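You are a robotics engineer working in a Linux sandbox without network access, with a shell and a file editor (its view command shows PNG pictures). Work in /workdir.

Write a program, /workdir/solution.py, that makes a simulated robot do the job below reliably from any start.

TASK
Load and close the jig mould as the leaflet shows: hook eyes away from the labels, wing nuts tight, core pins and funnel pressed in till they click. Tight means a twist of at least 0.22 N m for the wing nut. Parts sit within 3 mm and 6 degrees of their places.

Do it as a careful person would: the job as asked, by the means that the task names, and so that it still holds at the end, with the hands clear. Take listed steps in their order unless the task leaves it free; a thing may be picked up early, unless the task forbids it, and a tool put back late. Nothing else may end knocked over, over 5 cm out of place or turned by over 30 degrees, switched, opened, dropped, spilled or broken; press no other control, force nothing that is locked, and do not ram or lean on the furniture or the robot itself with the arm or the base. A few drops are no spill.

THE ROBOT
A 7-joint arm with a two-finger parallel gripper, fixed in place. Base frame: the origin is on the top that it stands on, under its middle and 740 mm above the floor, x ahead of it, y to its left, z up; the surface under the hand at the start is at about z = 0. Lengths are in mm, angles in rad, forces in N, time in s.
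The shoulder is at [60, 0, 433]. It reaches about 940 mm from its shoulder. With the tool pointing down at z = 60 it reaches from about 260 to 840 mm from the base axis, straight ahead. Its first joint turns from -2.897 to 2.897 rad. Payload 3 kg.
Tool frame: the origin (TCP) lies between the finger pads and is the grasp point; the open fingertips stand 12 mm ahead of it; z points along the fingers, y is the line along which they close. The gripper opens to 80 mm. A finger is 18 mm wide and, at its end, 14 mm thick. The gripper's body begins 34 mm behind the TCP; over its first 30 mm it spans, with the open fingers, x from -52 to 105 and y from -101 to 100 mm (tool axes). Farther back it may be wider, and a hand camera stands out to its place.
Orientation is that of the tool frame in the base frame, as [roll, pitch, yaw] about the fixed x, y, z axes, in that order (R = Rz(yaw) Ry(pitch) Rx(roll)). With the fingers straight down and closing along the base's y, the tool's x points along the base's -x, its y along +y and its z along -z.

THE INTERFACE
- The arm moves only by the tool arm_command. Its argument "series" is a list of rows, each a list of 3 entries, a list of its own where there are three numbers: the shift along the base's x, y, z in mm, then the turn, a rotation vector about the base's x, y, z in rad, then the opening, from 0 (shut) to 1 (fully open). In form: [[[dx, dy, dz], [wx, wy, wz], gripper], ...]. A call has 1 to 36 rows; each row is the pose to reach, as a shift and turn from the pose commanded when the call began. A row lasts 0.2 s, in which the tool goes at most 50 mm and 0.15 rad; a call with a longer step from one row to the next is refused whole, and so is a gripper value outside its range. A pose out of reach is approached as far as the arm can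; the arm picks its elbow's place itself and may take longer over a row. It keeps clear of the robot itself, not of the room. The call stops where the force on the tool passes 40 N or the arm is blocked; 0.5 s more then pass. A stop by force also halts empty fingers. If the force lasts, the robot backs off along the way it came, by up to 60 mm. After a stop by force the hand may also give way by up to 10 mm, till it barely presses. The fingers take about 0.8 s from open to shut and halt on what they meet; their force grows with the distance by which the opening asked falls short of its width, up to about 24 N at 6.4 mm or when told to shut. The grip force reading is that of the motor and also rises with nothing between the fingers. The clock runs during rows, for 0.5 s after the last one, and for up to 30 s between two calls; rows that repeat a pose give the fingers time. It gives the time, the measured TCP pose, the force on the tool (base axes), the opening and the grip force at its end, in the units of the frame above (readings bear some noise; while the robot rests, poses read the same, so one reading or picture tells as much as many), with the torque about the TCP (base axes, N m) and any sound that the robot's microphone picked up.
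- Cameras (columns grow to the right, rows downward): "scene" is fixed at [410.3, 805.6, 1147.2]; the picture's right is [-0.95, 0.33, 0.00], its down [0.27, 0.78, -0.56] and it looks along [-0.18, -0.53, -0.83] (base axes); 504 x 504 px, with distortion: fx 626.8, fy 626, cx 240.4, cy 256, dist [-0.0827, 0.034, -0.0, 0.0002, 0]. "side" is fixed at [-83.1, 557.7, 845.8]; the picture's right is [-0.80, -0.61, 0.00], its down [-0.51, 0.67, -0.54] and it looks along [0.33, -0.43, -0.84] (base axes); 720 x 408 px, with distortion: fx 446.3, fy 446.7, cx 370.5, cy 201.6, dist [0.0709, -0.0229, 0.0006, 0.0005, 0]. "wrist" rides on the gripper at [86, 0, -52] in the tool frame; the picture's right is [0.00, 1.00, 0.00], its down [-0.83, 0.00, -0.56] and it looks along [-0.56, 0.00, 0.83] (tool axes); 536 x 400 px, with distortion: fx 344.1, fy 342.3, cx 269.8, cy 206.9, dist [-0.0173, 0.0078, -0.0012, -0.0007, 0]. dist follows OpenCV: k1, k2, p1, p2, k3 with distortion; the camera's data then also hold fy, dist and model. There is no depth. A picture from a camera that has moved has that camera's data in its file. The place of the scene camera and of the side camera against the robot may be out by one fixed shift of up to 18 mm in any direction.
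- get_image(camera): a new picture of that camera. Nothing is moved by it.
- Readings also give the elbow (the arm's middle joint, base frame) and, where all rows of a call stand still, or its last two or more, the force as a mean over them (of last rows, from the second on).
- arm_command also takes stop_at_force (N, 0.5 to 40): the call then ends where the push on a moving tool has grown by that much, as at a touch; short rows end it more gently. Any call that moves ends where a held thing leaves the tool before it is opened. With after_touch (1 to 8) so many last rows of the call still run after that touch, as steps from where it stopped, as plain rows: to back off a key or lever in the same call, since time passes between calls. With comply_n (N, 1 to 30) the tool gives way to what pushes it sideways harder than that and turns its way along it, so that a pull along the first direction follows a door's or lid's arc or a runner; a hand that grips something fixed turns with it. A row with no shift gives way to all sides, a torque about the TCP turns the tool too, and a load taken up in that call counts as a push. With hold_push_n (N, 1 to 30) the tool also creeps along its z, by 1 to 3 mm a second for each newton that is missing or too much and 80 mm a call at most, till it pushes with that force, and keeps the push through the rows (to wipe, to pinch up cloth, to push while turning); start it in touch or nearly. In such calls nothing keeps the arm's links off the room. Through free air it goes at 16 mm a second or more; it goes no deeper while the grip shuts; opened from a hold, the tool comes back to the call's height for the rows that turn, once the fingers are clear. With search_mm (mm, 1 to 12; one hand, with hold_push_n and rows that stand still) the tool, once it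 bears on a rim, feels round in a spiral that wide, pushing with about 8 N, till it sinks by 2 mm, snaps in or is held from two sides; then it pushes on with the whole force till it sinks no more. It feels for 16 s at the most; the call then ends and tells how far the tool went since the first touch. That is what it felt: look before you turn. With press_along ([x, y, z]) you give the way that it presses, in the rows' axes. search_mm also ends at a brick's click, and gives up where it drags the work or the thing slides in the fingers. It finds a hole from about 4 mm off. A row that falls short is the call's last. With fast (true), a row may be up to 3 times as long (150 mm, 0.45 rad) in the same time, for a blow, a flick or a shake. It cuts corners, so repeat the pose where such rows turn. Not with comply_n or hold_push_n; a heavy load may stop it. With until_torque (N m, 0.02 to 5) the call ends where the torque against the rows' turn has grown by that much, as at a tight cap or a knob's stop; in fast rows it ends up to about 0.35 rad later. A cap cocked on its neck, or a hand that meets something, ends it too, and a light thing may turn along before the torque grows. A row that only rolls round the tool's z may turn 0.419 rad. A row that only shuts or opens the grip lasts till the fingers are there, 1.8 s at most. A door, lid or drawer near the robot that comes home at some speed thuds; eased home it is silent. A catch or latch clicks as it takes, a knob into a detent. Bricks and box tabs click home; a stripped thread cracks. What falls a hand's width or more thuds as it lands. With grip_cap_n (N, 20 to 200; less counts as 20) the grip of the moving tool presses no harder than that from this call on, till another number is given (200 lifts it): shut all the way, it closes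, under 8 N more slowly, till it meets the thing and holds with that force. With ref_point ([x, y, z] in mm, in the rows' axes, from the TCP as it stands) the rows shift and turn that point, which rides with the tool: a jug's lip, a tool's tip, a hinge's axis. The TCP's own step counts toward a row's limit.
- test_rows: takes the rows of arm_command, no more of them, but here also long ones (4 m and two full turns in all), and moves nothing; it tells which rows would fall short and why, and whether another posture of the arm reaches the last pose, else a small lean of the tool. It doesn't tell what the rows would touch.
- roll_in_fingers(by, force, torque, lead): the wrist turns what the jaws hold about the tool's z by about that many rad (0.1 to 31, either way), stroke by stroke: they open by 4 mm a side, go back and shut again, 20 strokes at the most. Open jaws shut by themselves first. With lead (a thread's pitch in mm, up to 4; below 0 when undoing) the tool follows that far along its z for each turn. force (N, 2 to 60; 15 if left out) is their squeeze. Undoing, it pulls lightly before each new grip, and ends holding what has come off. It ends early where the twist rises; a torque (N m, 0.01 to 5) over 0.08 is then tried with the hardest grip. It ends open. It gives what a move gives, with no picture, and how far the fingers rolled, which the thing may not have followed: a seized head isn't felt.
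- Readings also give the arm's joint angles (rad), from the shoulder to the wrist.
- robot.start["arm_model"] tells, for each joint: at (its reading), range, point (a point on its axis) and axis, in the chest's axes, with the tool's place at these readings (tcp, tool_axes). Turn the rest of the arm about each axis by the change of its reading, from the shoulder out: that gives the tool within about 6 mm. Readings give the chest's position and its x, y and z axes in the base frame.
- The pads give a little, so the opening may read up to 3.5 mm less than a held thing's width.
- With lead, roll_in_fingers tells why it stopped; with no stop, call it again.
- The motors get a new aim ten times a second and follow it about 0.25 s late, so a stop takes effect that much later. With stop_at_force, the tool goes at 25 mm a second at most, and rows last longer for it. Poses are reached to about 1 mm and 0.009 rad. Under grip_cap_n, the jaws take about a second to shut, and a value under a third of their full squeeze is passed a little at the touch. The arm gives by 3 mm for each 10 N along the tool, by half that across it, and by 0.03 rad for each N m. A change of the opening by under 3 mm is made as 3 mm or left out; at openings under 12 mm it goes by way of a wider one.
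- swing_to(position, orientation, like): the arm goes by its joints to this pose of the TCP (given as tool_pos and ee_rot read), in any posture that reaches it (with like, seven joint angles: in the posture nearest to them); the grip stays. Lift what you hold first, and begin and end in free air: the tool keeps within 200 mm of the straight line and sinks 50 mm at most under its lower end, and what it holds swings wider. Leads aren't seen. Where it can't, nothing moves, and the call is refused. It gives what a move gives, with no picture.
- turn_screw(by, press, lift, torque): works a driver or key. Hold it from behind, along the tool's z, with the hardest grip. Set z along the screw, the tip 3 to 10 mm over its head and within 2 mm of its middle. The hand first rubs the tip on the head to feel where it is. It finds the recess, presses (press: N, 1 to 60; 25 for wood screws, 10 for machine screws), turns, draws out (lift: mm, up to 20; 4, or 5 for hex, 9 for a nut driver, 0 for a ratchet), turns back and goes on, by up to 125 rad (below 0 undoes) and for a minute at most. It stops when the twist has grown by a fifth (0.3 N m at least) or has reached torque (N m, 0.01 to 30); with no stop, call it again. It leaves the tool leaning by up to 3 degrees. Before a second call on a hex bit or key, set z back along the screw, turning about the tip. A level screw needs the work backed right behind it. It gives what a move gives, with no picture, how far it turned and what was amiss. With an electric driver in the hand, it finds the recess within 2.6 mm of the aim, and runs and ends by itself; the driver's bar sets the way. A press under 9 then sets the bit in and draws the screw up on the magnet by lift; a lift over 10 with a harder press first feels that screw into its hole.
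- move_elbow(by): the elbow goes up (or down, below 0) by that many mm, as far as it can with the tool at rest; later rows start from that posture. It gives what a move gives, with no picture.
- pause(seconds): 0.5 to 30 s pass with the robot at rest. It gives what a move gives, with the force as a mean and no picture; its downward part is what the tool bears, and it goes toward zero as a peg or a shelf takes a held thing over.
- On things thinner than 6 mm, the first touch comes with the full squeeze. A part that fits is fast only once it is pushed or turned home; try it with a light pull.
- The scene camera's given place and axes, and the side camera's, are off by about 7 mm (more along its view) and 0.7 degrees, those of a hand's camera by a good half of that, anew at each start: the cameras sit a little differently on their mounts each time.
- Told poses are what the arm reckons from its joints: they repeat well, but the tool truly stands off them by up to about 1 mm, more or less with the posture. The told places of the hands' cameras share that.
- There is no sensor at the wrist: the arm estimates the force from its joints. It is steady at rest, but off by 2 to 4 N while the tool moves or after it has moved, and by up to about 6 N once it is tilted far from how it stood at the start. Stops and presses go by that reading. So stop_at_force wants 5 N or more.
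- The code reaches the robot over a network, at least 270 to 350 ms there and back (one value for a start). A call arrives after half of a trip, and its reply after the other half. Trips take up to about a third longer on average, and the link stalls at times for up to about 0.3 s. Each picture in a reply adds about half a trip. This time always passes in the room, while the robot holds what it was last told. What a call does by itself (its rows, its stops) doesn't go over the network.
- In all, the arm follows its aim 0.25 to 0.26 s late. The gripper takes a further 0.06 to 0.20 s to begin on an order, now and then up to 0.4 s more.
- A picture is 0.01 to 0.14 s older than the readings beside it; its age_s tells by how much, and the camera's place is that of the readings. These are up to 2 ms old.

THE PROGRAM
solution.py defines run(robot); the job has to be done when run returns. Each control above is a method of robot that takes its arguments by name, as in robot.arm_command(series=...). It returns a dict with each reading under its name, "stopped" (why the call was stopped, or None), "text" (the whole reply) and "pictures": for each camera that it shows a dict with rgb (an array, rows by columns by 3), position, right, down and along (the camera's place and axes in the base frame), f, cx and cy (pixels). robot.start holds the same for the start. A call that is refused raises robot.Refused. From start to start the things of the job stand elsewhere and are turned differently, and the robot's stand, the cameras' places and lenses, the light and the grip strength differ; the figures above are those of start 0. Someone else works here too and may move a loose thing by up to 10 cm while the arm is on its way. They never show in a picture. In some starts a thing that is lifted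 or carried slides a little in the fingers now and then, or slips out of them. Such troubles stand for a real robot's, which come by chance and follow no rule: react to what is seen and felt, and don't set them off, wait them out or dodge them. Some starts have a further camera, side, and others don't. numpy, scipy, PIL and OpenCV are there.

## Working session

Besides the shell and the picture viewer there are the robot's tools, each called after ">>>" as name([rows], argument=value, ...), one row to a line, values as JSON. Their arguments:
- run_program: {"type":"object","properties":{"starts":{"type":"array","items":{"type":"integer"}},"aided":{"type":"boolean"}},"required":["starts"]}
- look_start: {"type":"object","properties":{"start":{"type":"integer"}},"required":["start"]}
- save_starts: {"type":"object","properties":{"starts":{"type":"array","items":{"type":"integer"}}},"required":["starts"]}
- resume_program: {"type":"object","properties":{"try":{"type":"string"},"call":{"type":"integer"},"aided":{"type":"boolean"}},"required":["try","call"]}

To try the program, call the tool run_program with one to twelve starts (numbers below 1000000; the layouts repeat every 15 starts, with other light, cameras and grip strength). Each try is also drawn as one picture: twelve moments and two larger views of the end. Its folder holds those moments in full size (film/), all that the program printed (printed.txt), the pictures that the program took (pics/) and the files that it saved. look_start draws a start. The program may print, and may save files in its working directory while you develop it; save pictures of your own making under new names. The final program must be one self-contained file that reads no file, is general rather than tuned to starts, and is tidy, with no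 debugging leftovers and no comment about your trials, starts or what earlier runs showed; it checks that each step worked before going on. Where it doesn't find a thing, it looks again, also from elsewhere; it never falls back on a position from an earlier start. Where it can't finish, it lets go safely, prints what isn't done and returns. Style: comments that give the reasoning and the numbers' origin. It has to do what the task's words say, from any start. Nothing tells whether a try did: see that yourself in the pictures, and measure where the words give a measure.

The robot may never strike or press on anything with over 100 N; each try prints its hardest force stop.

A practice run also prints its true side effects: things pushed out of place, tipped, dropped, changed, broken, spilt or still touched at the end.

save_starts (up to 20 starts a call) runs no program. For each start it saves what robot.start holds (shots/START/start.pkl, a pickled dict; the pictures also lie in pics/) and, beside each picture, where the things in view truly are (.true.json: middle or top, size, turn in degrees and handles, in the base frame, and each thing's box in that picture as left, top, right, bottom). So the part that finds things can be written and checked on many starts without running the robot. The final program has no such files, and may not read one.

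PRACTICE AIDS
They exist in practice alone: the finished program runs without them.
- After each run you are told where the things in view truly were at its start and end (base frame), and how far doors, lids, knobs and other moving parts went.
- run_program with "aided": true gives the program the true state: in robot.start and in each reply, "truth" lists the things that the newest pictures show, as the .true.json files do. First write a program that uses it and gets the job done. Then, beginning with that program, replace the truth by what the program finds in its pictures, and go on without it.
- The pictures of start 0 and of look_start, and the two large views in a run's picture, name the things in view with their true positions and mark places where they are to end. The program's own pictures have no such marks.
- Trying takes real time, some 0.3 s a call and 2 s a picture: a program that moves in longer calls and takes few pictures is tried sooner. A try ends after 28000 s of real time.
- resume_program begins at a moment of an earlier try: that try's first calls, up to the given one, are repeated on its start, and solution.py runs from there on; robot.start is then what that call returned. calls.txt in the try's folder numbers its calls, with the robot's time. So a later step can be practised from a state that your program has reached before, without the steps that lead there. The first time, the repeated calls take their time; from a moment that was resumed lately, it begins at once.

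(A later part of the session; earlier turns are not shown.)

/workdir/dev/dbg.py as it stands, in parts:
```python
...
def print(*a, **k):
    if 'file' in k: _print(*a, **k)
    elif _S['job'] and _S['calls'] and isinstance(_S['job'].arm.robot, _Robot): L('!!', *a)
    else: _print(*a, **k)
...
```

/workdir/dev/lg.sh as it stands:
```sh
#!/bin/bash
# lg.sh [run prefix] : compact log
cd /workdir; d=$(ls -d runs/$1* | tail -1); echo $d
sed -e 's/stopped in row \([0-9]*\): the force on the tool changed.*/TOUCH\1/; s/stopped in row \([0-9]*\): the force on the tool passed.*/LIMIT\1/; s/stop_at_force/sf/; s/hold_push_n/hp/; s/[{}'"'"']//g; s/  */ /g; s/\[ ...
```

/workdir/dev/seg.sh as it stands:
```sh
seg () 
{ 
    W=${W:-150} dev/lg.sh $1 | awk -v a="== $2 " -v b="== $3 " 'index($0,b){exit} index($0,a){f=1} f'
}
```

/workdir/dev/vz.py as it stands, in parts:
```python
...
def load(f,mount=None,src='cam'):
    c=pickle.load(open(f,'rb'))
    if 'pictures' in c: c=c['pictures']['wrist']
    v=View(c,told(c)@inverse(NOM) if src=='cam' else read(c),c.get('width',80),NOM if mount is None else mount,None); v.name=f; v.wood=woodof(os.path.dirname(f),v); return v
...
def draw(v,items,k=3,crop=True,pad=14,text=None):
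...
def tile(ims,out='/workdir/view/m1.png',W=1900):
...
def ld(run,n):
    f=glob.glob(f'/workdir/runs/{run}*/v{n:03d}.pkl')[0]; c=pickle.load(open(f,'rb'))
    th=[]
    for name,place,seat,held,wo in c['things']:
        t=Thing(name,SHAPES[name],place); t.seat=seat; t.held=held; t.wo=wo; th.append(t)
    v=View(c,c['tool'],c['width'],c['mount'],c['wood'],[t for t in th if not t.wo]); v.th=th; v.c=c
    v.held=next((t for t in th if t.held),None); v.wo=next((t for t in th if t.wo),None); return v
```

```bash
cd /workdir; . dev/seg.sh; sed -n 206,226p runs/048_start125/log.txt | cut -c1-170; sed -n 452,461p runs/048_start125/calls.txt | cut -c1-320; grep -h "hold_push_n': 28" runs/047*/log.txt runs/048*/log.txt | awk '{print $6,$8,$9,$10,$15,$16,$17,$18}' | sort | uniq -c | sort -k1,1nr | awk '{print}' | wc -l;  grep -h "hold_push_n': 28" runs/047*/log.txt runs/048*/log.txt | grep -c limit; grep -h "hold_push_n': 28" runs/047*/log.txt runs/048*/log.txt | wc -l
```

```text
[431]  v67 measure dowel True err [-0.7 -1.5 -0. ] 0.0
[433]    cmd {'stop_at_force': 7} z 51.7 F [1.3, -0.4, -0.4] T 0.05 w 30.1 
[434]    cmd {'stop_at_force': 6} z 44.3 F [1.1, 0.0, 0.4] T 0.09 w 30.1 
[435]  closed dowel w 11.0 of 11.2
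[437]  picked dowel [  0.    0.   37.  180.    0.  112.5] w 11.0 q [-0.84  0.43  0.22  2.58 -0.58  0.17  1.11]
[442]  v68 held 0.84 [-0.5 -0.  -0.   0.3 -0.   0. ] err [-1.  -1.5 -0.5] 0.0
[442]  v68 mould 0.9 [245.38  63.26   0.39] -89.59
[445]  v69 held 0.7 [-0.4 -0.  -0.1  0.3 -0.1 -0. ] err [-1.2 -1.6 -0.4] 0.0
[445]  v69 mould 0.88 [245.22  64.06   1.  ] -89.91
[447]    cmd {'stop_at_force': 6} z 61.4 F [0.4, -0.5, -1.9] T -0.12 w 11.0 stopped in row 7: the force on the tool changed by as much a
[448]    cmd {'hold_push_n': 20} z 48.2 F [-0.1, -1.9, 16.8] T 0.05 w 11.0 
[448]  let go at -3.8
[456]    cmd {'stop_at_force': 6} z 66.4 F [1.3, -0.6, 0.5] T 0.16 w 0.0 stopped in row 16: the force on the tool changed by as much 
[457]    cmd {'hold_push_n': 30} z 66.2 F [1.8, -3.8, 29.7] T 0.02 w 0.0 
[459]    cmd {} z 66.5 F [-0.3, 0.0, -1.8] T -0.04 w 0.0 stopped in row 2: the force on the tool passed its limit at 
[459] !! Trying again: the arm stopped in row 2: the force on the tool passed its limit at 40 N (the readings are from after the stop).
[460]  v69 seek dowel [269.05 177.09  35.  ]
[526]  v90 refound dowel [141.9 174.5  70.8 -91.3  90.    0. ] err [-127.6   15.5   36.8] 0.0 cpu 124
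[526] !! Trying again: no way to the dowel.
[526]  v90 seek dowel [141.43 194.47  70.8 ]
[530]    swing [1.511, 0.297, -0.534, 2.77, 0.949, 0.18, 1.613]
452 725.5 s arm_command
453 726.7 s arm_command
454 727.1 s test_rows
455 728.3 s arm_command
456 732.4 s arm_command
457 734.8 s arm_command
458 736.7 s arm_command
459 737.7 s arm_command
460 739.2 s arm_command
461 740.9 s arm_command
89
6
89
```

```bash
cd /workdir; cat src/c_vision.py
```

```text
# ----------------------------------------------------------------------------------------------
# Seeing
# ----------------------------------------------------------------------------------------------

def orientation_maps(image, weak):
    """Cosine and sine of twice the gradient's direction, faded out for gradients under `weak`."""
    gx, gy = (cv2.Sobel(image, cv2.CV_32F, *order, scale=0.125) for order in ((1, 0), (0, 1)))
    xx, yy, xy = (gx * gx).mean(2), (gy * gy).mean(2), (gx * gy).mean(2)
    return np.dstack([xx - yy, 2 * xy]) / (xx + yy + weak ** 2)[..., None]


def adjusted(place, change):
    """The pose shifted (mm) and turned (rad) along and about its own axes."""
    return place @ pose(*change[:3]) @ turn(change[3:])


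def nudged(place, change):
    """The pose shifted and turned along and about the base's axes through its origin."""
    return pose(*place[:3, 3] + change[:3]) @ turn(change[3:]) @ pose(*-place[:3, 3]) @ place


# Tints as log(red / green) and log(blue / green) less those of the table's wood, and their spread.
TINTS = {"wood": (0.03, 0.0, 0.14), "grey": (-0.15, 0.27, 0.11), "steel": (-0.12, 0.21, 0.11), "red": (0.8, 0.22, 0.28),
         "blue": (-0.55, 0.85, 0.3), "yellow": (0.05, -0.48, 0.19), "green": (-0.63, -0.5, 0.28),
         "orange": (0.7, -0.25, 0.3)}


def chroma(image):
    return image[..., ::2] - image[..., 1:2]


class View:
    """A picture of the wrist camera. `things` are those that may hide something in it."""

    def __init__(self, picture, tool, opening, mount, wood, things=()):
        self.picture, self.tool, self.camera = picture, tool, tool @ mount
        self.opening, self.wood, self.things, self.maps = opening, wood, list(things), {}
        # On a log scale an edge is as strong in the shade as in the light.
        self.image = cv2.GaussianBlur(np.log(picture["rgb"].astype(np.float32) + 14), (0, 0), 0.7)
        self.size = np.array(self.image.shape[1::-1])

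    def middle(self):
        """The spot on the table that the camera looks at."""
        return self.camera[:2, 3] - self.camera[:2, 2] * self.camera[2, 3] / self.camera[2, 2]

    def pixels(self, points):
        local = (points - self.camera[:3, 3]) @ self.camera[:3, :3]
        x, y = (local[..., :2] / np.maximum(local[..., 2:], 10)).T
        k1, k2, p1, p2, _ = self.picture["dist"]
        r = np.minimum(x * x + y * y, 2)
        scale = 1 + k1 * r + k2 * r * r
        u, v = x * scale + 2 * p1 * x * y + p2 * (r + 2 * x * x), y * scale + p1 * (r + 2 * y * y) + 2 * p2 * x * y
        return np.array([self.picture["f"] * u + self.picture["cx"], self.picture["fy"] * v + self.picture["cy"]]).T

    def shows(self, points, but=None):
        """Which points are in the picture and not behind the fingers or a thing other than `but`."""
        pixels = self.pixels(points)
        shown = ((pixels > 3) & (pixels < self.size - 4)).all(1)
        blockers = [(thing.shape, thing.place, 0.3) for thing in self.things if thing is not but]
        if but != "fingers":
            blockers.append((fingers(self.opening), self.tool, 0.8))
        for shape, place, margin in blockers:
            back = inverse(place)
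            shown &= ~shape.hides(apply(back, points), apply(back, self.camera[:3, 3]), margin)
        return shown

    def own_edges(self, shape, place):
        """The shape's edges that it does not hide itself."""
        eye = apply(inverse(place), self.camera[:3, 3])
        edges = shape.contours(eye)
        return edges[~shape.hides(edges[:, :3], eye, -0.45)]

    def visible_edges(self, shape, place, but=None):
        edges = self.own_edges(shape, place)
        return edges[self.shows(apply(place, edges[:, :3]), but)]

    def project(self, edges, places):
        """Pixels and unit normals of edge samples, for one pose or many."""
        rotations = np.swapaxes(places[..., :3, :3], -1, -2)
        points = edges[:, :3] @ rotations + places[..., None, :3, 3]
        pixels = self.pixels(points)
        along = unit(self.pixels(points + 0.1 * edges[:, 3:] @ rotations) - pixels)
        return pixels, along[..., ::-1] * (-1, 1)

    def sample(self, image, pixels):
        return np.stack([map_coordinates(image[..., k], [pixels[..., 1], pixels[..., 0]], order=1, mode="nearest")
                         for k in range(image.shape[2])], -1)

    def colour(self, points):
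        """The median colour at those of the points that can be seen, or None."""
        points = points[self.shows(points)]
        return np.median(self.sample(self.image, self.pixels(points)), 0) if len(points) else None

    def nearness(self, red, blue, spread):
        return np.exp(-0.5 * np.square((chroma(self.image) - self.wood - (red, blue)) / spread).sum(2))

    def paint(self, image, place, solids, value):
        for corners in corners_of(moved(place, solids)):
            if ((corners - self.camera[:3, 3]) @ self.camera[:3, 2]).min() > 10:
                cv2.fillConvexPoly(image, cv2.convexHull(self.pixels(corners).astype(np.int32)), value)

    def tinted(self, tint):
        """A map of how well each pixel has the tint, from 0 to 1; the fingers' pixels count as 0.4."""
        if tint not in self.maps:
            light = self.image.mean(2)
            if tint.startswith("not "):
                result = 1 - self.tinted(tint[4:])
            elif tint == "thin":  # darker than what lies on both sides of it
                result = cv2.morphologyEx(light, cv2.MORPH_BLACKHAT, np.ones((11, 11))) / 0.3 - 0.2
            elif tint == "dark":
                result = (np.median(light) - light) / 0.4 - 0.6
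            elif tint == "pale":  # white or steel; over known things that are not wooden it tells little
                most = np.ones_like(light)
                for thing in self.things:
                    if thing.shape not in (HOLDER, RACK):
                        self.paint(most, thing.place, thing.shape.boxes, 0.35)
                result = np.minimum(most, self.tinted("not wood") * self.nearness(*TINTS["steel"][:2], 0.3))
            elif tint == "white":
                result = (light - cv2.medianBlur((40 * light).astype(np.uint8), 81) / 40) / 0.25
            else:
                result = self.nearness(*TINTS[tint])
            result = np.clip(result, 0, 1).astype(np.float32)
            self.paint(result, self.tool, fingers(self.opening).boxes, 0.4)
            result[[0, -1]], result[:, [0, -1]] = 0.4, 0.4  # so does all that is outside the picture
            self.maps[tint] = result
        return self.maps[tint]

    def likeness(self, patch, spots):
        """For each (x, y, z, yaw), the share of the patch's points that have its tint."""
        tint, (x, y, z), shares = patch[0], patch[1].T, []
        for part in np.array_split(spots, len(spots) // 5000 + 1):  # in parts, to spare the memory
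            c, s = np.cos(part[:, 3:]), np.sin(part[:, 3:])
            points = part[:, None, :3] + np.stack([c * x - s * y, s * x + c * y, 0 * c + z], 2)
            pixels = np.clip(self.pixels(points).round().astype(int), 0, self.size - 1)
            shares.append(self.tinted(tint)[pixels[..., 1], pixels[..., 0]].mean(1))
        return np.concatenate(shares)

    def search(self, kind, height, middle, reach, heading=None, most=6):
        """Things of a kind that stand at that height within reach of the middle, as (score, pose)."""
        steps = np.arange(-(reach // kind.step), reach // kind.step + 1) * kind.step
        x, y = (grid.ravel() for grid in np.meshgrid(steps, steps))
        pivot = apply(pose(*middle[:2], height, heading or 0.0), kind.pivot)
        spots = np.c_[pivot[0] + x, pivot[1] + y, 0 * x + height, 0 * x][np.hypot(x, y) <= reach]
        pixels = self.pixels(spots[:, :3] + (0, 0, kind.rings[0][1][0, 2]))
        spots = spots[((pixels > 0) & (pixels < self.size)).all(1)]
        yaw_step = min(0.2, 1.2 * kind.step / kind.radius)
        if not kind.period:
            yaws = np.zeros(1)
        elif heading is None:
            yaws = np.arange(0, kind.period, yaw_step)
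        else:
            yaws = heading + np.arange(-0.4, 0.41, yaw_step)
        scores, patches = np.ones(len(spots)), kind.rings + kind.patches
        for number, (tint, points) in enumerate(patches):
            if number == len(kind.rings):
                spots, scores = np.repeat(spots, len(yaws), 0), np.repeat(scores, len(yaws))
                spots[:, 3] = np.resize(yaws, len(spots))
            share = self.likeness((tint, points - kind.pivot), spots)
            spots, scores = spots[share > 0.42], (scores * share ** (1 / len(patches)))[share > 0.42]
        found = []
        while len(spots) and len(found) < most:
            best = spots[np.argmax(scores)]
            close = np.linalg.norm(spots[:, :2] - best[:2], axis=1) < max(6, 3 * kind.step)
            if kind.period:
                close &= np.abs(wrapped((spots[:, 3] - best[3]) * 2 * PI / kind.period)) < 1
            order = np.argsort(-scores[close])[:300]
            places = np.array([pose(*spot) @ pose(*-kind.pivot) for spot in spots[close][order]])
            edges = self.visible_edges(kind.shape, places[0])
            if len(edges) >= 6:
                place = places[np.argmax(scores[close][order] + self.agreement(edges, places, 1.5))]
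                place, support = self.fit(kind.shape, place, [5, 5, 0, 0, 0, 0.1 * bool(kind.period)])
                shown = len(self.visible_edges(kind.shape, place)) / len(self.own_edges(kind.shape, place))
                found.append((scores.max() * support * shown ** 0.5, place))
            spots, scores = spots[~close], scores[~close]
        return sorted(found, key=lambda sighting: -sighting[0])

    def silhouette(self, shape, place):
        """Points in the thing's frame that are seen inside its outline, and others just outside of it."""
        if shape.wire is not None:
            return shape.wire[::2, :3], shape.wire[::4, :3] * (1.4, 1.15, 1)
        eye, steps = apply(inverse(place), self.camera[:3, 3]), np.linspace(-1.3, 1.3, 21) * shape.size
        points = shape.middle + dots(steps, steps, 0)[:, :2] @ np.linalg.svd([eye - shape.middle])[2][1:]
        inner, near, far = (shape.hides(2 * points - eye, eye, margin) for margin in (-0.5, 0.7, max(4, shape.size / 6)))
        return points[inner], points[far & ~near]

    def suits(self, name, place, places, blur, count):
        """For poses near the given one: how well a part's edges and tint suit the picture, at up to `count` points each."""
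        shape, tint = KINDS[name].shape, FALLEN[name][0]
        edges, inner, outer = (part[::len(part) // count + 1] for part in (self.own_edges(shape, place), *self.silhouette(shape, place)))

        def share(points, places):
            pixels = self.pixels(points @ places[:, :3, :3].transpose(0, 2, 1) + places[:, None, :3, 3])
            pixels = np.clip(pixels.round().astype(int), 0, self.size - 1)
            return self.tinted(tint)[pixels[..., 1], pixels[..., 0]].mean(1)

        scores = share(inner, places)
        some = scores > 0.2
        if some.any():
            scores[some] = self.agreement(edges, places[some], blur, True) + 0.5 * (scores[some] - share(outer, places[some]))
        return scores * some

    def glimpses(self, name, rest, period, height, middle, reach):
        """The few poses in which a fallen part, resting so at that height, suits the picture best."""
        shape = KINDS[name].shape
        step = 1.5 if shape is HOOK else max(2.5, shape.size / 25)
        rest = shifted(rest, *-apply(rest, shape.middle)[:2], height - shape.foot(rest))
        spots = dots(*(np.arange(at - reach, at + reach, step) for at in middle[:2]), apply(rest, shape.middle)[2] + 3)
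        spots = spots[self.shows(spots)] * (1, 1, 0)
        likely = self.likeness((FALLEN[name][0], apply(rest, shape.middle) + ring(min(6, shape.size), 0)), np.c_[spots, spots[:, 2]])
        spots = spots[(likely > 0.2) | (shape is HOOK)]
        yaws, found = np.arange(0, period or 1e-3, min(0.3, 1.4 * step / shape.size)), []
        scores = np.zeros((len(yaws), len(spots)))
        for k, yaw in enumerate(yaws if len(spots) else ()):
            places = np.tile(pose(yaw=yaw) @ rest, (len(spots), 1, 1))
            places[:, :3, 3] += spots
            scores[k] = self.suits(name, pose(*middle[:2], 0, yaw) @ rest, places, 2.5, 24)
        while scores.any() and len(found) < 4:
            k, best = np.unravel_index(scores.argmax(), scores.shape)
            found.append(pose(*spots[best], yaws[k]) @ rest)
            scores[np.ix_(np.abs(wrapped(yaws - yaws[k])) < 1, np.linalg.norm(spots - spots[best], axis=1) < 9)] = 0
        return found

    def locate(self, shape, place, reach, twist, doubt, but=None):
        """By edges alone, the pose within reach and twist of the given one; also gives the support."""
        step, size = max(1, reach / 12), np.abs(shape.boxes[:, :, :2]).max()
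        steps = np.arange(-reach, reach + 0.1, step)
        yaws = np.linspace(-twist, twist, 2 * int(twist * size / step / 1.5) + 1) if twist else [0]
        places = np.array([pose(x, y) @ turned for turned in (spun(place, yaw) for yaw in yaws) for x in steps for y in steps])
        edges = self.visible_edges(shape, place, but)
        if len(edges) < 6:
            return place, 0.0
        scores = self.agreement(edges[::len(edges) // 90 + 1], places, 1.5 * step)
        scores -= 0.002 * np.linalg.norm((places - place)[:, :2, 3], axis=1)  # where the edges leave it open, it has stayed
        guesses = places[np.argsort(-scores)[:12:4]]
        fits = [self.fit(shape, guess, doubt, but) if step < 1.5 else
                self.locate(shape, guess, 2 * step, min(twist, 2 * step / size), doubt, but) for guess in guesses]
        return max(fits, key=lambda fit: fit[1])

    def without_known(self, maps):
        """The orientation maps less the edges that run along those of the known things, and less the leaflet."""
        known = np.zeros_like(maps)
        for thing in self.things:
            pixels, normals = self.project(self.visible_edges(thing.shape, thing.place, thing), thing.place)
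            for pixel, (x, y) in zip(pixels, normals):
                along = (2 if len(thing.shape.blocks) == 0 else 7) * np.array([-y, x])
                cv2.line(known, *(tuple(np.int32(pixel + way * along + 0.5)) for way in (-1, 1)), (x * x - y * y, 2 * x * y), 5)
        maps = maps * ((maps * known).sum(2) <= 0.8 * np.linalg.norm(maps, axis=2))[..., None]
        for thing in self.things:
            if thing.shape is LEAFLET:
                self.paint(maps, thing.place, thing.shape.boxes, 0)
        return maps

    def agreement(self, edges, places, blur, novel=False):
        """For each pose, how well the picture's edges, or only the novel ones, agree with the given ones: -1 to 1."""
        if (blur, novel) not in self.maps:
            maps = orientation_maps(self.image, 0.025)
            self.maps[blur, novel] = cv2.GaussianBlur(self.without_known(maps) if novel else maps, (0, 0), blur)
        scores = []
        for part in np.array_split(places, len(places) // 1000 + 1):
            pixels, normals = self.project(edges, part)
            c, s = self.sample(self.maps[blur, novel], pixels).T
            nx, ny = normals.T
            inside = ((pixels > 0) & (pixels < self.size - 1)).all(-1).T
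            scores.append(((c * (nx * nx - ny * ny) + s * 2 * nx * ny) * inside).mean(0))
        return np.concatenate(scores)

    def match(self, edges, place, reach):
        """For each sample the picture's edge within reach px across it: pixels, normals and weights."""
        pixels, normals = self.project(edges, place)
        offsets = np.arange(-reach - 1, reach + 1.01, 0.5)
        strip = pixels[:, None, None] + offsets[:, None] * normals[:, None, None]
        strip = strip + np.array([-1.2, 0, 1.2])[:, None, None] * (normals[:, ::-1] * (1, -1))[:, None, None]
        # Edges are put half way up in the picture's own scale; the log would pull them to the dark side.
        profile = np.exp(self.sample(self.image, strip)).mean(1)
        slope = np.linalg.norm(profile[:, 2:] - profile[:, :-2], axis=2) / profile.mean((1, 2))[:, None] / 3 ** 0.5
        before, here, after, offsets = slope[:, :-2], slope[:, 1:-1], slope[:, 2:], offsets[2:-2]
        peaks = here * ((here >= before) & (here >= after))
        best = np.arange(len(edges)), np.argmax(peaks * np.exp(-0.5 * (offsets / reach) ** 2), 1)
        bend = np.minimum(before[best] - 2 * here[best] + after[best], -1e-6)
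        offset = offsets[best[1]] + np.clip(0.25 * (before[best] - after[best]) / bend, -0.25, 0.25)
        return pixels + offset[:, None] * normals, normals, peaks[best] ** 2 / (peaks[best] ** 2 + 0.03 ** 2)

    def fit(self, shape, place, doubt, but=None):
        """The pose that fits the picture's edges best, and the share of them that it explains.

        `doubt` tells by how much the given pose may be off along and about the base's axes.
        """
        change, support = fit_edges([(self, shape, lambda change: nudged(place, change), but)], doubt, (4, 2.5, 1.5, 1.5))
        return nudged(place, change), support[0]


def fit_edges(sights, doubt, reaches):
    """The changes, each about as large as its doubt, that lay shapes' edges on those of pictures.

    A sight is (view, shape, the shape's pose as a function of the changes, the thing that it is).
    Also gives the share of each sight's edges that is explained.
    """
    doubt = np.maximum(doubt, 1e-6)
    change, support = np.zeros(len(doubt)), np.zeros(len(sights))
    trials = np.vstack([change, np.diag(0.01 * doubt)])
    for reach in reaches:
        matches = {}
        for k, (view, shape, placing, but) in enumerate(sights):
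            edges = view.visible_edges(shape, placing(change), but)
            if len(edges) >= 6:
                matches[k] = edges, *view.match(edges, placing(change), reach)
        support[:] = 0
        for _ in range(3):
            # In units of the doubt the prior has the weight 1, like an edge that is good to 1 px.
            normal, pull = np.eye(len(doubt)), change / doubt
            for k, (edges, targets, normals, weights) in matches.items():
                view, _, placing, _ = sights[k]
                pixels = view.project(edges, np.array([placing(change + trial) for trial in trials]))[0]
                misses = ((pixels - targets) * normals).sum(2)
                slopes, trust = (misses[1:] - misses[0]) / 0.01, weights / (1 + (misses[0] / (reach / 3)) ** 2)
                normal, pull = normal + slopes * trust @ slopes.T, pull + slopes * trust @ misses[0]
                support[k] = np.mean(weights * (np.abs(misses[0]) < 1.0))
            change = change - doubt * np.linalg.solve(normal, pull)
    return change, support


def settle(name, place, views, changes, blur):
    """Of the shifts and turns about a part's middle, the one that suits the views best: (score, pose)."""
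    places = np.tile(place, (len(changes), 1, 1))
    places[:, :3, :3] = Rotation.from_rotvec(changes[:, 3:]).as_matrix() @ place[:3, :3]
    places[:, :3, 3] += changes[:, :3] + (place[:3, :3] - places[:, :3, :3]) @ KINDS[name].shape.middle
    scores = np.mean([view.suits(name, place, places, blur, 60) for view in views], 0)
    return scores.max(), places[scores.argmax()]


def refine(name, place, views, spread):
    """A random search, in narrowing rounds, for the pose that suits the views best."""
    random = np.random.default_rng(0)
    for share, blur in ((1, 2.5), (0.7, 2.5), (0.4, 1.5), (0.2, 1.5), (0.1, 1.5)):
        changes = share * np.array(spread) * random.normal(size=(100 + 60 * np.count_nonzero(spread), 6))
        changes[0] = 0
        score, place = settle(name, place, views, changes, blur)
    return score, place


def seek_fallen(name, views, middle, reach):
    """The poses at which a fallen part may lie, as (score, pose), the surest first.

    One picture gives a line of sight, the others the distance along it. A part is taken to lie level,
    and on the table, unless it suits the pictures clearly better tilted or higher up.
    """
    shape, guesses, found = KINDS[name].shape, [], []
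    for view, (rest, period), height in itertools.product(views[:2], FALLEN[name][1], (0, 20, 44)):
        for place in view.glimpses(name, rest, period, height, middle, reach):
            sight = view.camera[:3, 3] - apply(place, shape.middle)
            ups = np.arange(-14, 15, 1.5)[:, None] if height else np.zeros((1, 1))
            guesses.append(settle(name, place, views, np.c_[ups * sight / sight[2], 0 * ups * sight], 2.5))
    places = []
    for _, place in sorted(guesses, key=lambda guess: -guess[0]):
        if len(places) < 12 and not any(np.abs((place - other)[:3] * (10, 10, 10, 1)).max() < 4 for other in places):
            places.append(place)
    tilt, spin = min(0.2, 6 / shape.size), min(0.2, 2.5 / shape.size)
    for place in places:
        up = abs(shape.foot(place)) > 0.01
        level = refine(name, place, views, [1.5, 1.5, 2 * up, 0, 0, spin])
        for (score, place), doubt in ((level, 0.03 * up), (refine(name, level[1], views, [1.5, 1.5, 3, tilt, tilt, spin]), 0.09)):
            shown = np.mean([len(view.visible_edges(shape, place)) / len(view.own_edges(shape, place)) for view in views])
            if shape.foot(place) > -2.5:
                found.append((score * shown ** 0.3 - doubt, place))
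    return sorted(found, key=lambda sighting: -sighting[0])


def calibrate(views, mount, landmarks=()):
    """The camera's true pose on the hand, from the fingers and from (shape, pose) seen in many views.

    The told pose may be out by some 4 mm, more along the view, and by 0.007 rad. The fingers fix the
    shift; things further off, seen from several sides, fix the turn.
    """
    def seen(view, change):
        return view.camera @ inverse(view.tool @ adjusted(mount, change))

    def darkness(view, mounts, outs, zs):
        ys = [side * (view.opening / 2 + out) for side in (-1, 1) for out in outs]
        points = np.array([(8.75, y, z, 1) for y in ys for z in zs]) @ (view.camera @ inverse(mounts)).transpose(0, 2, 1)
        return -view.sample(view.image, view.pixels(points[..., :3])).mean((1, 2))

    if not landmarks:  # a first guess: the pads are dark up to their white bands and down to their tips
        shifts = itertools.product(np.arange(-9, 9.1), np.arange(-9, 9.1), range(-14, 15, 2))
        mounts = np.array([mount @ pose(*shift) for shift in shifts])
        mount = mounts[np.argmax(sum(darkness(view, mounts, [8.4], (-3, 1, 5)) - darkness(view, mounts, [10.4], (-3, 1, 5))
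                                     + darkness(view, mounts, (3, 7), [8]) - darkness(view, mounts, (3, 7), [10.6])
                                     for view in views))]
    sights = []
    for view in views:
        view.camera = view.tool @ mount
        sights.append((view, fingers(view.opening), lambda c, v=view: seen(v, c[:6]) @ v.tool, "fingers"))
        sights += [(view, shape, lambda c, v=view, k=6 + 3 * k, p=place: seen(v, c[:6]) @ p @ pose(c[k], c[k + 1], 0, c[k + 2]),
                    None) for k, (shape, place) in enumerate(landmarks)]
    change, support = fit_edges(sights, [3, 3, 3, 0.005, 0.005, 0.005] + [3, 3, 0.01] * len(landmarks), (6, 4, 3, 2, 1.5, 1.5))
    if support.max() < 0.5:
        raise Trouble("the fingers are not seen well enough to calibrate the camera")
    for view in views:
        view.camera, view.maps = view.tool @ adjusted(mount, change[:6]), {}
    return adjusted(mount, change[:6])
```

```bash
cd /workdir; grep -h -B2 "passed its limit" runs/04[3-8]*/log.txt | grep -v "!!" | cut -c1-110 | grep -A0 "passed its" | awk '{$1=""; print}' | cut -c1-60 | sort | head -50
```

```text
 cmd {} z 48.8 F [0.4, -0.4, 1.0] T -0.03 w 12.1 stopped in 
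 cmd {} z 66.5 F [-0.3, 0.0, -1.8] T -0.04 w 0.0 stopped in 
 cmd {} z 81.5 F [0.1, 1.5, -0.1] T 0.1 w 12.3 stopped in ro
```

```bash
cd /workdir; . dev/seg.sh; seg 048_start122 6 end | grep -v swing | head -70
```

```text
[297] == 6 hook 2 t 479.8 cpu 79 wall 523 
[303] v48 measure hook True err [0.3 1.2 0.4] 0.5
[305] v49 measure hook True err [-0.3 1.1 0.4] 0.4
[306] cmd sf: 7 z 36.5 F [1.2, -0.6, -2.3] T 0.19 w 16.1 
[307] cmd sf: 6 z 28.3 F [1.7, -0.3, 0.4] T 0.2 w 16.1 
[308] closed hook w 0.7 of 1.2
[310] picked hook [-9. 7.5 10.2 180. 0. 90.] w 0.7 q [-0.93 0.44 -0.4 2.59 -2.26 -0.22 -1.39]
[314] cmd z 114.6 F [1.5, -0.5, -1.1] T 0.05 w 14.7 heard: thud
[314] !! INJECTED hook f 0.3 [288. -159.] lean -0.0
[314] !! Trying again: injected.
[315] v49 seek hook [277.57 -162.34 106.04]
[328] v52 refound hook [224.1 -223.1 2.2 -180. 0. -134.4] err [-4.9 -20.1 -8.9] 19.6 cpu 101
[328] !! Trying again: no way to the hook.
[328] v52 seek hook [222.66 -221.7 1.1]
[338] v55 refound hook [229.8 -201.8 13. 160. 2.6 26.4] err [0.9 0.9 2.] -178.6 cpu 125
[344] v56 measure hook True err [-0.2 -0.9 2.] -176.8
[346] v57 measure hook True err [-0.4 -1.2 2.] -176.7
[348] cmd sf: 7 z 31.0 F [-0.3, -2.1, -0.6] T 0.2 w 15.9 
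[349] cmd sf: 6 z 27.6 F [0.3, -2.0, -1.3] T 0.03 w 15.9 
[350] closed hook w 1.2 of 1.2
[352] picked hook [-9.5 15.6 -8.4 -6.5 68. -95.1] w 1.2 q [-1.28 0.48 0.28 2.49 -0.06 1.03 0.15]
[352] set aside -1.79
[352] set down [95. -530.1 64.2 57.5 -0.6 25.8]
[363] cmd sf: 6 z 70.8 F [0.2, -1.3, -4.0] T 0.0 w 1.2 
[365] v57 seek hook [94.88 -530.02 66.52]
[376] v60 refound hook [100.8 -551.3 2.2 180. 0. 25.8] err [-0.2 0.7 0.1] 179.8 cpu 154
[381] v61 measure hook True err [-0.2 0.7 0.1] 179.8
[383] v62 measure hook True err [-0.2 0.2 0.1] 179.4
[385] cmd sf: 7 z 17.5 F [0.6, -0.2, -1.3] T 0.29 w 15.9 
[386] cmd sf: 6 z 12.8 F [0.3, -0.3, -1.0] T 0.18 w 15.9 TOUCH8
[387] closed hook w 0.7 of 1.2
[389] picked hook [-9. 16.5 -7.4 0. 0. -90.] w 0.7 q [-0.86 0.77 -0.6 2.04 0.81 0.58 -0.91]
[389] set aside 0
[389] set down [521.8 -14.8 2.2 180. 0. 115.4]
[395] cmd sf: 6 z 13.1 F [-0.4, -1.7, 0.2] T 0.16 w 0.7 TOUCH15
[397] v62 seek hook [523.65 -13.94 1.1]
[408] v65 refound hook [522.1 -15.8 2.2 180. 0. 115.7] err [0.1 1.2 0.1] -179.3 cpu 179
[413] v66 measure hook True err [0. 0.8 0.1] -179.6
[415] v67 measure hook True err [0.8 1.1 0.1] -179.8
[417] cmd sf: 7 z 16.6 F [1.5, 0.5, -1.9] T 0.03 w 16.3 
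[418] cmd sf: 6 z 15.2 F [2.3, 0.7, -0.7] T 0.01 w 16.1 TOUCH6
[419] !! Trying again: the fingers touched something on their way to the hook.
[420] v67 seek hook [524.57 -15.09 1.1]
[430] v70 refound hook [522.4 -15.9 2.2 -180. 0. 115.6] err [-0.6 1.1 0.1] -179.4 cpu 196
[436] v71 measure hook True err [-0.7 0.9 0.1] -179.5
[438] v72 measure hook True err [-0.3 1.1 0.1] -179.0
[440] cmd sf: 7 z 17.1 F [0.8, 0.7, -3.5] T 0.23 w 16.3 
[441] cmd sf: 6 z 13.5 F [1.3, 1.6, -0.3] T 0.06 w 16.3 TOUCH7
[442] closed hook w 0.7 of 1.2
[444] picked hook [-9. 9. -7.4 0. 0. -90.] w 0.7 q [0.3 0.5 -0.27 2.4 0.49 0.28 -0.85]
[444] set aside 0
[444] set down [333.4 329.1 2.2 180. 0. 161.]
[450] cmd sf: 6 z 13.5 F [1.0, 0.7, -0.6] T 0.08 w 0.7 TOUCH16
[452] v72 seek hook [334.07 331. 1.1]
[463] v75 refound hook [333.3 329.5 2.2 -180. 0. 160.6] err [-0.7 1.5 0.1] 179.6 cpu 215
[468] v76 measure hook True err [-0.3 1.3 0.1] 179.7
[470] v77 measure hook True err [-0.5 1.8 0.1] 179.8
[472] cmd sf: 7 z 17.7 F [0.3, 1.3, -2.6] T 0.18 w 16.3 
[473] cmd sf: 6 z 15.8 F [0.6, 2.2, -1.7] T 0.05 w 16.3 TOUCH5
[474] !! Trying again: the fingers touched something on their way to the hook.
[475] v77 seek hook [334.18 331.67 1.1]
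[485] v80 refound hook [333.4 329.4 2.2 180. 0. 160.7] err [-0.6 1.4 0.1] 179.7 cpu 232
[490] v81 measure hook True err [-0.5 1.5 0.1] -179.7
[492] v82 measure hook True err [-0.1 2.1 0.1] 179.8
[494] cmd sf: 7 z 17.5 F [1.5, -2.4, -0.2] T 0.12 w 16.1 
[495] cmd sf: 6 z 13.5 F [0.9, -0.2, -0.8] T 0.09 w 16.1 TOUCH7
[496] closed hook w 0.7 of 1.2
[498] picked hook [-9. 9. -7.4 0. 0. -90.] w 0.7 q [0.96 0.43 -0.07 2.54 0.17 0.17 -0.5]
[498] set aside 0
[498] set down [393.2 336.6 2.2 180. 0. 115.8]
```

```bash
cd /workdir; . dev/seg.sh; seg 048_start127 27 end | grep -v swing | head -40;  seg 048_start126 27 end | grep -v swing | head -40; seg 048_start128 11 end | grep -v swing | head -40
```

```text
[1056] == 27 core pin 1 t 1705.4 cpu 205 wall 2289 
[1062] v160 measure core pin True 
[1064] v161 measure core pin True 
[1066] cmd sf: 7 z 41.2 F [-0.2, 0.1, -0.3] T 0.03 w 28.5 
[1067] cmd sf: 6 z 31.9 F [-0.6, 0.1, -0.6] T -0.03 w 28.5 
[1068] closed core pin w 13.3 of 12.8
[1070] picked core pin [0. 0. 14.5 180. 0. 112.5] w 13.3 q [-1.52 0.86 0.39 1.73 -0.49 0.65 0.32]
[1074] !! INJECTED core pin f 0.85 [283. -297.] lean -0.0
[1074] !! Trying again: injected.
[1075] v161 seek core pin [283.43 -297.37 104.05]
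[1085] v164 refound core pin [324.2 -319.7 6.9 41.8 90. 0.] cpu 213
[1085] !! Trying again: no way to the core pin.
[1085] v164 seek core pin [326.13 -321.43 6.94]
[1095] v167 refound core pin [323.9 -319.8 6.9 39.5 90. 0.] cpu 219
[1101] v168 measure core pin True 
[1101] !! Trying again: the core pin is not where it was.
[1101] v168 seek core pin [325.87 -321.45 6.94]
[1111] v171 refound core pin [324.1 -319.5 6.9 43. 90. 0.] cpu 225
[1111] !! Trying again: no way to the core pin.
[1111] v171 seek core pin [326.01 -321.29 6.94]
[1121] v174 refound core pin [335.3 -329.1 6.9 -140.5 90. 0.] cpu 231
[1121] !! Gave up on core pin 1: no way to the core pin.
[1129] !! Not done: core pin 1, core pin 2, core pin 3, core pin 4, the funnel, clearing the hand.
[1126] == 27 core pin 1 t 1750.5 cpu 187 wall 2257 
[1132] v174 measure core pin True 
[1134] v175 measure core pin True 
[1136] cmd sf: 7 z 39.4 F [-0.2, -0.6, 0.7] T 0.14 w 27.7 
[1137] cmd sf: 6 z 33.1 F [-0.4, -0.1, 0.6] T 0.08 w 27.7 
[1138] closed core pin w 12.5 of 12.8
[1140] picked core pin [0. 0. 14.5 180. 0. 112.5] w 13.0 q [-0.97 1.01 -0.27 1.37 0.33 0.8 -0.17]
[1144] !! INJECTED core pin f 0.85 [292. -305.] lean -0.0
[1144] !! Trying again: injected.
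[1145] v175 seek core pin [292.09 -305.63 103.15]
[1233] v196 refound core pin [295.5 -304.7 33.3 -91.8 90. 0.] cpu 229
[1233] !! Trying again: no way to the core pin.
[1233] v196 seek core pin [295.38 -302.08 33.33]
[1297] v217 refound core pin [295.8 -304.9 32.6 -96.9 90. 0.] cpu 267
[1297] !! Trying again: no way to the core pin.
[1297] v217 seek core pin [295.48 -302.3 32.63]
[1372] v238 refound core pin [295.3 -304.7 33.9 -94.6 90. 0.] cpu 306
[1372] !! Trying again: no way to the core pin.
[1372] v238 seek core pin [295.12 -302.01 33.91]
[1436] v259 refound core pin [287. -298. 30.5 13.7 59. 21.9] cpu 346
[1436] !! Gave up on core pin 1: no way to the core pin.
[1441] !! Not done: core pin 1, core pin 2, core pin 3, core pin 4, the funnel, clearing the hand.
[517] == 11 dowel 2 t 829.6 cpu 125 wall 836 
[524] v81 measure dowel True err [1.3 1.3 -0.] 0.0
[526] v82 measure dowel True err [1.2 1.3 -0.] 0.0
[528] cmd sf: 7 z 52.4 F [0.8, 1.1, -0.6] T -0.28 w 30.1 
[529] cmd sf: 6 z 44.1 F [0.6, 1.3, 0.4] T -0.09 w 30.1 
[530] closed dowel w 10.8 of 11.2
[532] picked dowel [0. 0. 37. 180. 0. 157.5] w 10.8 q [-1.6 0.75 0.92 2.47 -1.34 0.6 0.85]
[537] !! INJECTED dowel f 0.6 [324. -69.] lean 0.0
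[537] !! Trying again: injected.
[538] v82 seek dowel [323.86 -68.39 97.1]
[549] v85 refound dowel [374.2 -143.7 5.9 -118.9 90. 0.] err [2.6 0.9 -0.1] 0.0 cpu 132
[549] !! Trying again: no way to the dowel.
[549] v85 seek dowel [364.56 -126.15 5.95]
[569] v88 refound dowel [375.9 -142.2 5.9 -123. 90. 0.] err [3. 1.6 -0.1] 0.0 cpu 137
[569] !! Trying again: no way to the dowel.
[569] v88 seek dowel [364.99 -125.4 5.95]
[586] v91 refound dowel [376. -142.1 5.9 -124.8 90. 0.] err [2.6 1.3 -0.1] 0.0 cpu 142
[586] !! Trying again: no way to the dowel.
[586] v91 seek dowel [364.61 -125.66 5.95]
[598] v94 refound dowel [358.1 -136.9 37.9 -174. 36.4 -75.5] err [-4.9 2.1 15.9] 0.0 cpu 147
[606] v95 measure dowel False err [-4.9 2.1 15.9] 0.0
[606] !! Gave up on dowel 2: the dowel is not where it was.
[610] !! Not done: dowel 2, checking hook 1, checking hook 2, checking hook 3, checking hook 4, the cover, drawing the mould out, washer 1, washer 2, 
```

```bash
cd /workdir; grep -H "DROP" runs/*/log.txt | sed 's/runs.//; s/.log.txt//' | cut -c1-130; python - <<'P'
import pickle
s=pickle.load(open('/workdir/shots/0/start.pkl','rb')); print(s['arm_model']['range']); print(s['arm_model']['point'], s['arm_model']['tcp'])
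P
```

```text
044_start63:[428] !! DROP cover at [401.6, -105.0, 117.0] t 687.9 heard: thud
044_start63:[1777] !! DROP funnel at [233.6, -410.5, 54.3] t 2729.6 
045_start75:[51] DROPPED hook table [254. -74.] v 0.0 views from 13
045_start75:[79] DROPPED hook mould [260.  68.] v 150.0 views from 18
045_start75:[112] DROPPED dowel table [287. 256.] v 150.0 views from 23
045_start75:[138] DROPPED dowel mould [239. 145.] v 0.0 views from 28
045_start75:[164] DROPPED core pin table [259. 268.] v 0.0 views from 33
045_start75:[190] DROPPED core pin mould [237.  74.] v 150.0 views from 38
045_start75:[229] DROPPED wing nut table [ 341. -118.] v 0.0 views from 44
045_start75:[262] DROPPED wing nut mould [266. -16.] v 50.0 views from 49
045_start75:[291] DROPPED core pin table [ 292. -252.] v 50.0 views from 54
045_start75:[315] DROPPED core pin table [ 294. -233.] v 0.0 views from 59
045_start75:[344] DROPPED hook table [264. 283.] v 0.0 views from 64
045_start75:[371] DROPPED washer mould [272. 121.] v 0.0 views from 69
045_start75:[400] DROPPED red insert mould [241. 144.] v 0.0 views from 74
045_start75:[432] DROPPED blue insert mould [267. -14.] v 0.0 views from 79
045_start77:[73] DROPPED hook table [414. 112.] v 0.0 views from 21
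045_start77:[98] DROPPED hook mould [ 278. -103.] v 0.0 views from 26
045_start77:[123] DROPPED dowel table [442.  72.] v 150.0 views from 31
045_start77:[150] DROPPED dowel mould [289. -51.] v 150.00000000000003 views from 36
045_start77:[181] DROPPED core pin table [425.  89.] v 50.0 views from 41
045_start77:[212] DROPPED core pin mould [306. -40.] v 50.0 views from 46
045_start77:[242] DROPPED funnel table [403. 127.] v 50.0 views from 51
045_start77:[271] DROPPED wing nut table [382. 108.] v 50.0 views from 56
045_start77:[297] DROPPED wing nut mould [286. -96.] v 150.0 views from 61
045_start77:[326] DROPPED core pin table [424.  76.] v 150.0 views from 66
045_start77:[355] DROPPED core pin table [390. 105.] v 50.0 views from 71
045_start77:[381] DROPPED hook table [397. 116.] v 50.0 views from 76
045_start77:[407] DROPPED hook mould [280. -75.] v 150.0 views from 81
045_start77:[437] DROPPED washer mould [279. -85.] v 50.0 views from 86
045_start77:[473] DROPPED red insert mould [330. -29.] v 50.0 views from 91
045_start77:[503] DROPPED blue insert mould [ 265. -112.] v 50.0 views from 96
045_start85:[72] DROPPED hook table [ 377. -106.] v 50.0 views from 21
045_start85:[97] DROPPED hook mould [270.  67.] v 50.0 views from 26
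045_start85:[128] DROPPED dowel table [ 371. -104.] v 150.0 views from 31
045_start85:[153] DROPPED dowel mould [263. 156.] v 150.0 views from 36
045_start85:[185] DROPPED core pin table [ 367. -210.] v 150.00000000000003 views from 41
045_start85:[217] DROPPED core pin mould [264.  40.] v 0.0 views from 46
045_start85:[245] DROPPED funnel table [ 337. -256.] v 0.0 views from 50
045_start85:[272] DROPPED wing nut table [ 370. -124.] v 50.0 views from 55
045_start85:[298] DROPPED wing nut mould [241.  26.] v 50.0 views from 60
045_start85:[319] DROPPED core pin table [ 385. -233.] v 150.0 views from 63
045_start85:[345] DROPPED core pin table [ 342. -176.] v 50.0 views from 68
045_start85:[369] DROPPED hook table [ 369. -155.] v 150.0 views from 73
045_start85:[394] DROPPED washer mould [249.  -9.] v 149.99999999999997 views from 78
045_start85:[413] DROPPED red insert mould [264. 150.] v 0.0 views from 81
045_start85:[440] DROPPED blue insert mould [267.  55.] v 0.0 views from 86
046_start91:[193] !! DROP yellow insert at [313.8, 360.0, 114.6] t 320.5 
046_start99:[663] !! DROP wing nut at [348.7, 199.3, 115.9] t 1105.7 heard: thud
046_start99:[1264] !! DROP core pin at [335.4, -23.1, 115.0] t 2085.8 heard: thud
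047_start107:[53] !! DROP red insert at [305.4, 186.9, 99.1] t 102.6 
047_start107:[121] !! DROP blue insert at [509.5, 31.4, 43.9] t 213.3 
047_start107:[381] !! DROP dowel at [259.6, -386.5, 62.7] t 617.2 
047_start112:[118] !! DROP blue insert at [347.7, -185.5, 115.3] t 187.9 
047_start112:[319] !! DROP blue insert at [447.1, -123.3, 115.3] t 544.4 
[[-2.86234, 2.86234], [-1.72788, 1.72788], [-2.86234, 2.86234], [0.10472, 3.03687], [-2.86234, 2.86234], [-0.57596, 3.12414], [-3.64774, 2.07694]]
[[60.0, 0.0, 0.0], [60.0, 0.0, 0.0], [46.7, 30.4, 314.3], [79.5, -44.8, 322.9], [181.6, -278.8, 24.5], [181.6, -278.8, 24.5], [216.8, -359.4, -82.6]] [216.7, -359.4, -182.6]
```

```bash
cd /workdir; for d in runs/03[3-9]* runs/04*; do [ -f $d/log.txt ] && echo "$(basename $d) picks $(grep -c ' picked ' $d/log.txt) nolonger $(grep -c 'no longer in the fingers' $d/log.txt) left $(grep -c 'left the tool' $d/log.txt)"; done | awk '$5>0||$7>0'; cat dev/t31.py; cat dev/t33.py
```

```text
040_start15 picks 12 nolonger 0 left 1
041_start15 picks 0 nolonger 0 left 2
042_start15 picks 5 nolonger 0 left 4
043_start32 picks 3 nolonger 0 left 2
044_start63 picks 22 nolonger 0 left 4
046_start91 picks 19 nolonger 0 left 3
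046_start99 picks 18 nolonger 0 left 4
047_start106 picks 20 nolonger 0 left 6
047_start107 picks 8 nolonger 0 left 6
047_start112 picks 16 nolonger 0 left 4
048_start126 picks 20 nolonger 0 left 3
048_start127 picks 21 nolonger 0 left 1
from off import *
j=job_of(sys.argv[1],int(sys.argv[2])); b,h=j.bench,j.hands
for t in b.things: print(t.name,P6(t.place).round(),t.seat is not None,t.fallen,t.astray)
seat=pose(ENDS[int(sys.argv[3])],DOWEL_Y,DOWEL_Z)
for t in b.loose('dowel'):
    G=seating_grips(t); print(len(G), sum(h.crowding(t,g)<np.inf for g in G), sum(bool(h.seat_options(t.shape,seat,g.place)) for g in G[:20]))
print([(P6(g.place)) for t,g in itertools.islice(h.plans(b.loose('dowel'),seat),3)])
"""seek_fallen on the views of real searches: t33.py RUN n (first view - 1) name x y"""
from vz import *
import re
from multiprocessing import Pool
TN={'dowel':'dowel pin','wing nut':'wing nut','core pin':'core pin','hook':'heavy jig hook','washer':'thick washer','cover':'mould cover'}
C=[]
for d in sorted(glob.glob(f'/workdir/runs/{sys.argv[1]}*')):
    for m in re.finditer(r' v(\d+) seek (.*?) \[(.*?)\]',open(d+'/log.txt').read()):
        if len(sys.argv)<3 or m.group(2) in sys.argv[2:]: C.append((os.path.basename(d),int(m.group(1)),m.group(2),np.array(m.group(3).split(),float)))
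def one(c):
    run,n,name,mid=c; V=[ld(run,n+j) for j in (1,2,3)]; t=time.time(); sh=KINDS[name].shape; cen=lambda p:apply(p,sh.middle)
    F=seek_fallen(name,V,mid,85); G=[]
    for s,p in F:
        if all(np.linalg.norm(cen(p)-cen(q))>6 or abs(p[:3,2]@q[:3,2])<.8 for _,q in G): G.append((s,p))
    T=[t['centre'] for w in V for t in w.c['truth'] or [] if t['name']==TN.get(name,'cavity insert' if 'insert' in name else name)]
    e=lambda p:min([np.linalg.norm(t-cen(p)) for t in T],default=-1)
    return f'{run} {n} {name} {time.time()-t:.0f}s '+' | '.join(f'{s:.2f} d{np.hypot(*(cen(p)-mid)[:2]):.0f} f{sh.foot(p):.0f} t{np.degrees(np.arccos(np.clip(p[2,2],-1,1))):.0f} e{e(p):.1f}' for s,p in G[:3]),[draw(V[0],[(sh,p) for s,p in G[:3]],k=1,crop=False,text=f'{run} {n}')]
R=Pool(2).map(one,C,1)
for r in R: print(r[0])
tile([im for r in R for im in r[1]],W=1650)
```

```bash
cd /workdir; . dev/seg.sh; seg 048_start126 18 20 | grep -v "swing\|cmd" | cut -c1-200 | head -40; W=260 seg 048_start126 22 23 | grep -v "swing\|cmd" | head -30
```

```text
[578] == 18 washer 1 t 889.1 cpu 114 wall 966 
[585] v93 measure washer True err [-0.3 0.4 0.] 0.0
[587] v94 measure washer False err [-0.3 0.4 0.] 0.0
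[587] !! Trying again: the washer is not where it was.
[597] v95 mould 0.86 [244.71 -335.7 0.49] -90.31
[618] survey 5 views; mount [2.5 -4.9 5.7 -0.3 -0.2 0.1] strangers 5 cpu 123
[618] mould base 245,-336,-90; leaflet 509,-330,-94; rack 103,-616,-78; funnel 395,-673,0; core pin 401,-541,0; core pin 334,-669,-0; core pin 357,-62
[624] v101 measure washer True err [-0.7 0.3 -0.] 0.0
[626] v102 measure washer True err [-0.9 -0.1 0.] 0.0
[630] closed washer w 20.5 of 20.6
[632] picked washer [0. 0. 14.5 180. 0. -22.5] w 20.5 q [-0.81 0.32 0.05 2.83 -1.96 0.02 -1.54]
[636] v103 held 0.92 [-0.3 0.1 -0.3 -0. -0.2 -0.] err [-0.7 -0.2 0.3] 0.0
[636] v103 mould 0.76 [245.07 -335.13 0.76] -90.32
[639] v104 held 0.91 [-0.3 0.1 -0.4 0. -0.2 -0.] err [-1.2 0.1 0.8] 0.0
[639] v104 mould 0.69 [244.41 -335.1 0.25] -90.37
[641] let go at -0.2
[646] v105 mould 0.6 [244.48 -335.18 0.26] -90.35
[646] v105 inspect [-0.3 0.1 0.1 0.1 0.2 0.] err [-0.8 -0.1 0.5] 0.0
[646] == 19 washer 2 t 991.8 cpu 125 wall 1045 
[656] v106 measure washer True err [-0.1 -0.2 -0.] 0.0
[656] !! Trying again: the washer is not where it was.
[665] v107 mould 0.86 [245.07 -336. 0.36] -90.32
[708] survey 13 views; mount [2.5 -4.9 5.7 -0.3 -0.2 0.1] strangers 5 cpu 136
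[708] mould base 245,-336,-90; leaflet 509,-330,-94; rack 103,-616,-78; core pin 401,-542,-0; core pin 334,-669,-0; core pin 357,-626,-0; core pin 379
[717] v121 measure washer True err [-0.4 -0.4 0.] 0.0
[719] v122 measure washer True err [-0.6 -0.4 0.] 0.0
[723] closed washer w 20.2 of 20.6
[725] picked washer [-0.1 0.1 16.9 180. 20.1 -22.5] w 20.2 q [-0.61 0.62 0.74 2.71 2.42 -0.36 1.23]
[732] !! INJECTED washer f 0.3 [303. -90.] lean 0.8
[732] !! Trying again: injected.
[733] v122 seek washer [306.92 -100.85 118.17]
[749] v125 refound washer [324.3 -111. 0. 0. 0. 2.3] err [10.3 -70. -114.] 0.0 cpu 141
[754] v126 measure washer True err [10.3 -69.9 -114.] 0.0
[756] v127 measure washer True err [9.8 -70.1 -114.] 0.0
[760] closed washer w 20.9 of 20.6
[762] picked washer [0. 0. 14.5 180. 0. -0.] w 20.9 q [-0.21 0.45 -0.4 2.58 -2.28 -0.22 -1.37]
[769] v128 held 0.8 [1.4 -0.1 -1.7 -0.3 0. -0.] err [-1.8 -0.3 1.2] 0.0
[769] v128 mould 0.78 [244.67 -335.41 0.71] -90.48
[772] v129 held 0.83 [1.4 -0.1 -1.7 -0.5 -0. -0.] err [-1.4 -0.4 0.8] 0.0
[772] v129 mould 0.66 [244.59 -335.43 0.65] -90.61
[863] == 22 wing nut 2 t 1333.2 cpu 149 wall 1464 
[869] v139 measure wing nut True err [-0.4 0.3 -0.5] 180.0
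[871] v140 measure wing nut False err [37.6 82.3 -0.5] 161.0
[871] !! Trying again: the wing nut is not where it was.
[881] v141 mould 0.88 [245.75 -334.48 -0.13] -91.01
[900] survey 5 views; mount [2.5 -4.9 5.7 -0.3 -0.2 0.1] strangers 5 cpu 159
[900] mould base 246,-334,-91; leaflet 509,-330,-94; rack 103,-616,-78; funnel 394,-672,0; core pin 401,-541,0; core pin 356,-625,-0; core pin 334,-668,-0; core pin 379,-583,0; wing nut 260,-30,106; holder 392,-617,-118
[910] v147 measure wing nut True err [0.1 -0.3 -0.5] 179.6
[912] v148 measure wing nut True err [-0.2 -0.3 -0.5] 179.7
[916] closed wing nut w 14.3 of 15.2
[918] picked wing nut [0. 0. 14.5 -180. 0. -155.9] w 14.3 q [-0.72 0.31 0.18 2.88 -2.22 0.07 -0.59]
[922] !! INJECTED wing nut f 0.6 [318. -292.] lean -0.0
[922] !! Trying again: injected.
[923] v148 seek wing nut [317.98 -290.7 111.89]
[933] v151 refound wing nut [316.7 -259.1 0. 0. 0. -153.4] err [-0.3 -0.1 -0.5] -1.4 cpu 168
[938] v152 measure wing nut True err [0.8 -1. -0.5] -1.5
[940] v153 measure wing nut False err [0.8 -1. -0.5] -1.5
[940] !! Trying again: the wing nut is not where it was.
[941] v153 seek wing nut [317.79 -260.04 10.5]
[951] v156 refound wing nut [316.7 -259.8 0. 0. 0. -151.4] err [-0.3 -0.8 -0.5] 0.6 cpu 176
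[956] v157 measure wing nut True err [-0.8 -0.6 -0.5] -1.2
[958] v158 measure wing nut True err [-0.7 -0.3 -0.5] 0.4
[962] closed wing nut w 14.3 of 15.2
[964] picked wing nut [0. 0. 14.5 180. 0. 155.9] w 14.3 q [-1.62 0.46 0.57 2.65 -1.23 0.26 -3.09]
[969] v159 held 0.55 [-0.3 0.1 0.6 0.1 0. 0.3] err [-1.8 0.3 1.1] 0.6
[969] v159 mould 0.75 [246.18 -334.77 0.74] -91.3
[972] v160 held 0.61 [-0.5 0.2 0.7 0.2 -0.1 0.7] err [-0.9 -0.4 0.8] 0.3
[972] v160 mould 0.63 [246.07 -334.74 0.62] -91.43
[978] range [-3.2 3.1]
```

```bash
cd /workdir; cat > dev/t35.py <<'P'
from vz import *
ims=[]
for run,n,name in (('048_start124',84,'dowel'),('048_start128',84,'dowel'),('048_start126',177,'core pin'),('048_start127',163,'core pin'),('048_start125',71,'dowel'),('048_start122',51,'hook')):
    v=ld(run,n); im=draw(v,[],k=1,crop=False,text=f'{run} {n}'); ims.append(im)
tile(ims,W=1650)
P
cd dev; python t35.py
```

```text
(no output)
```

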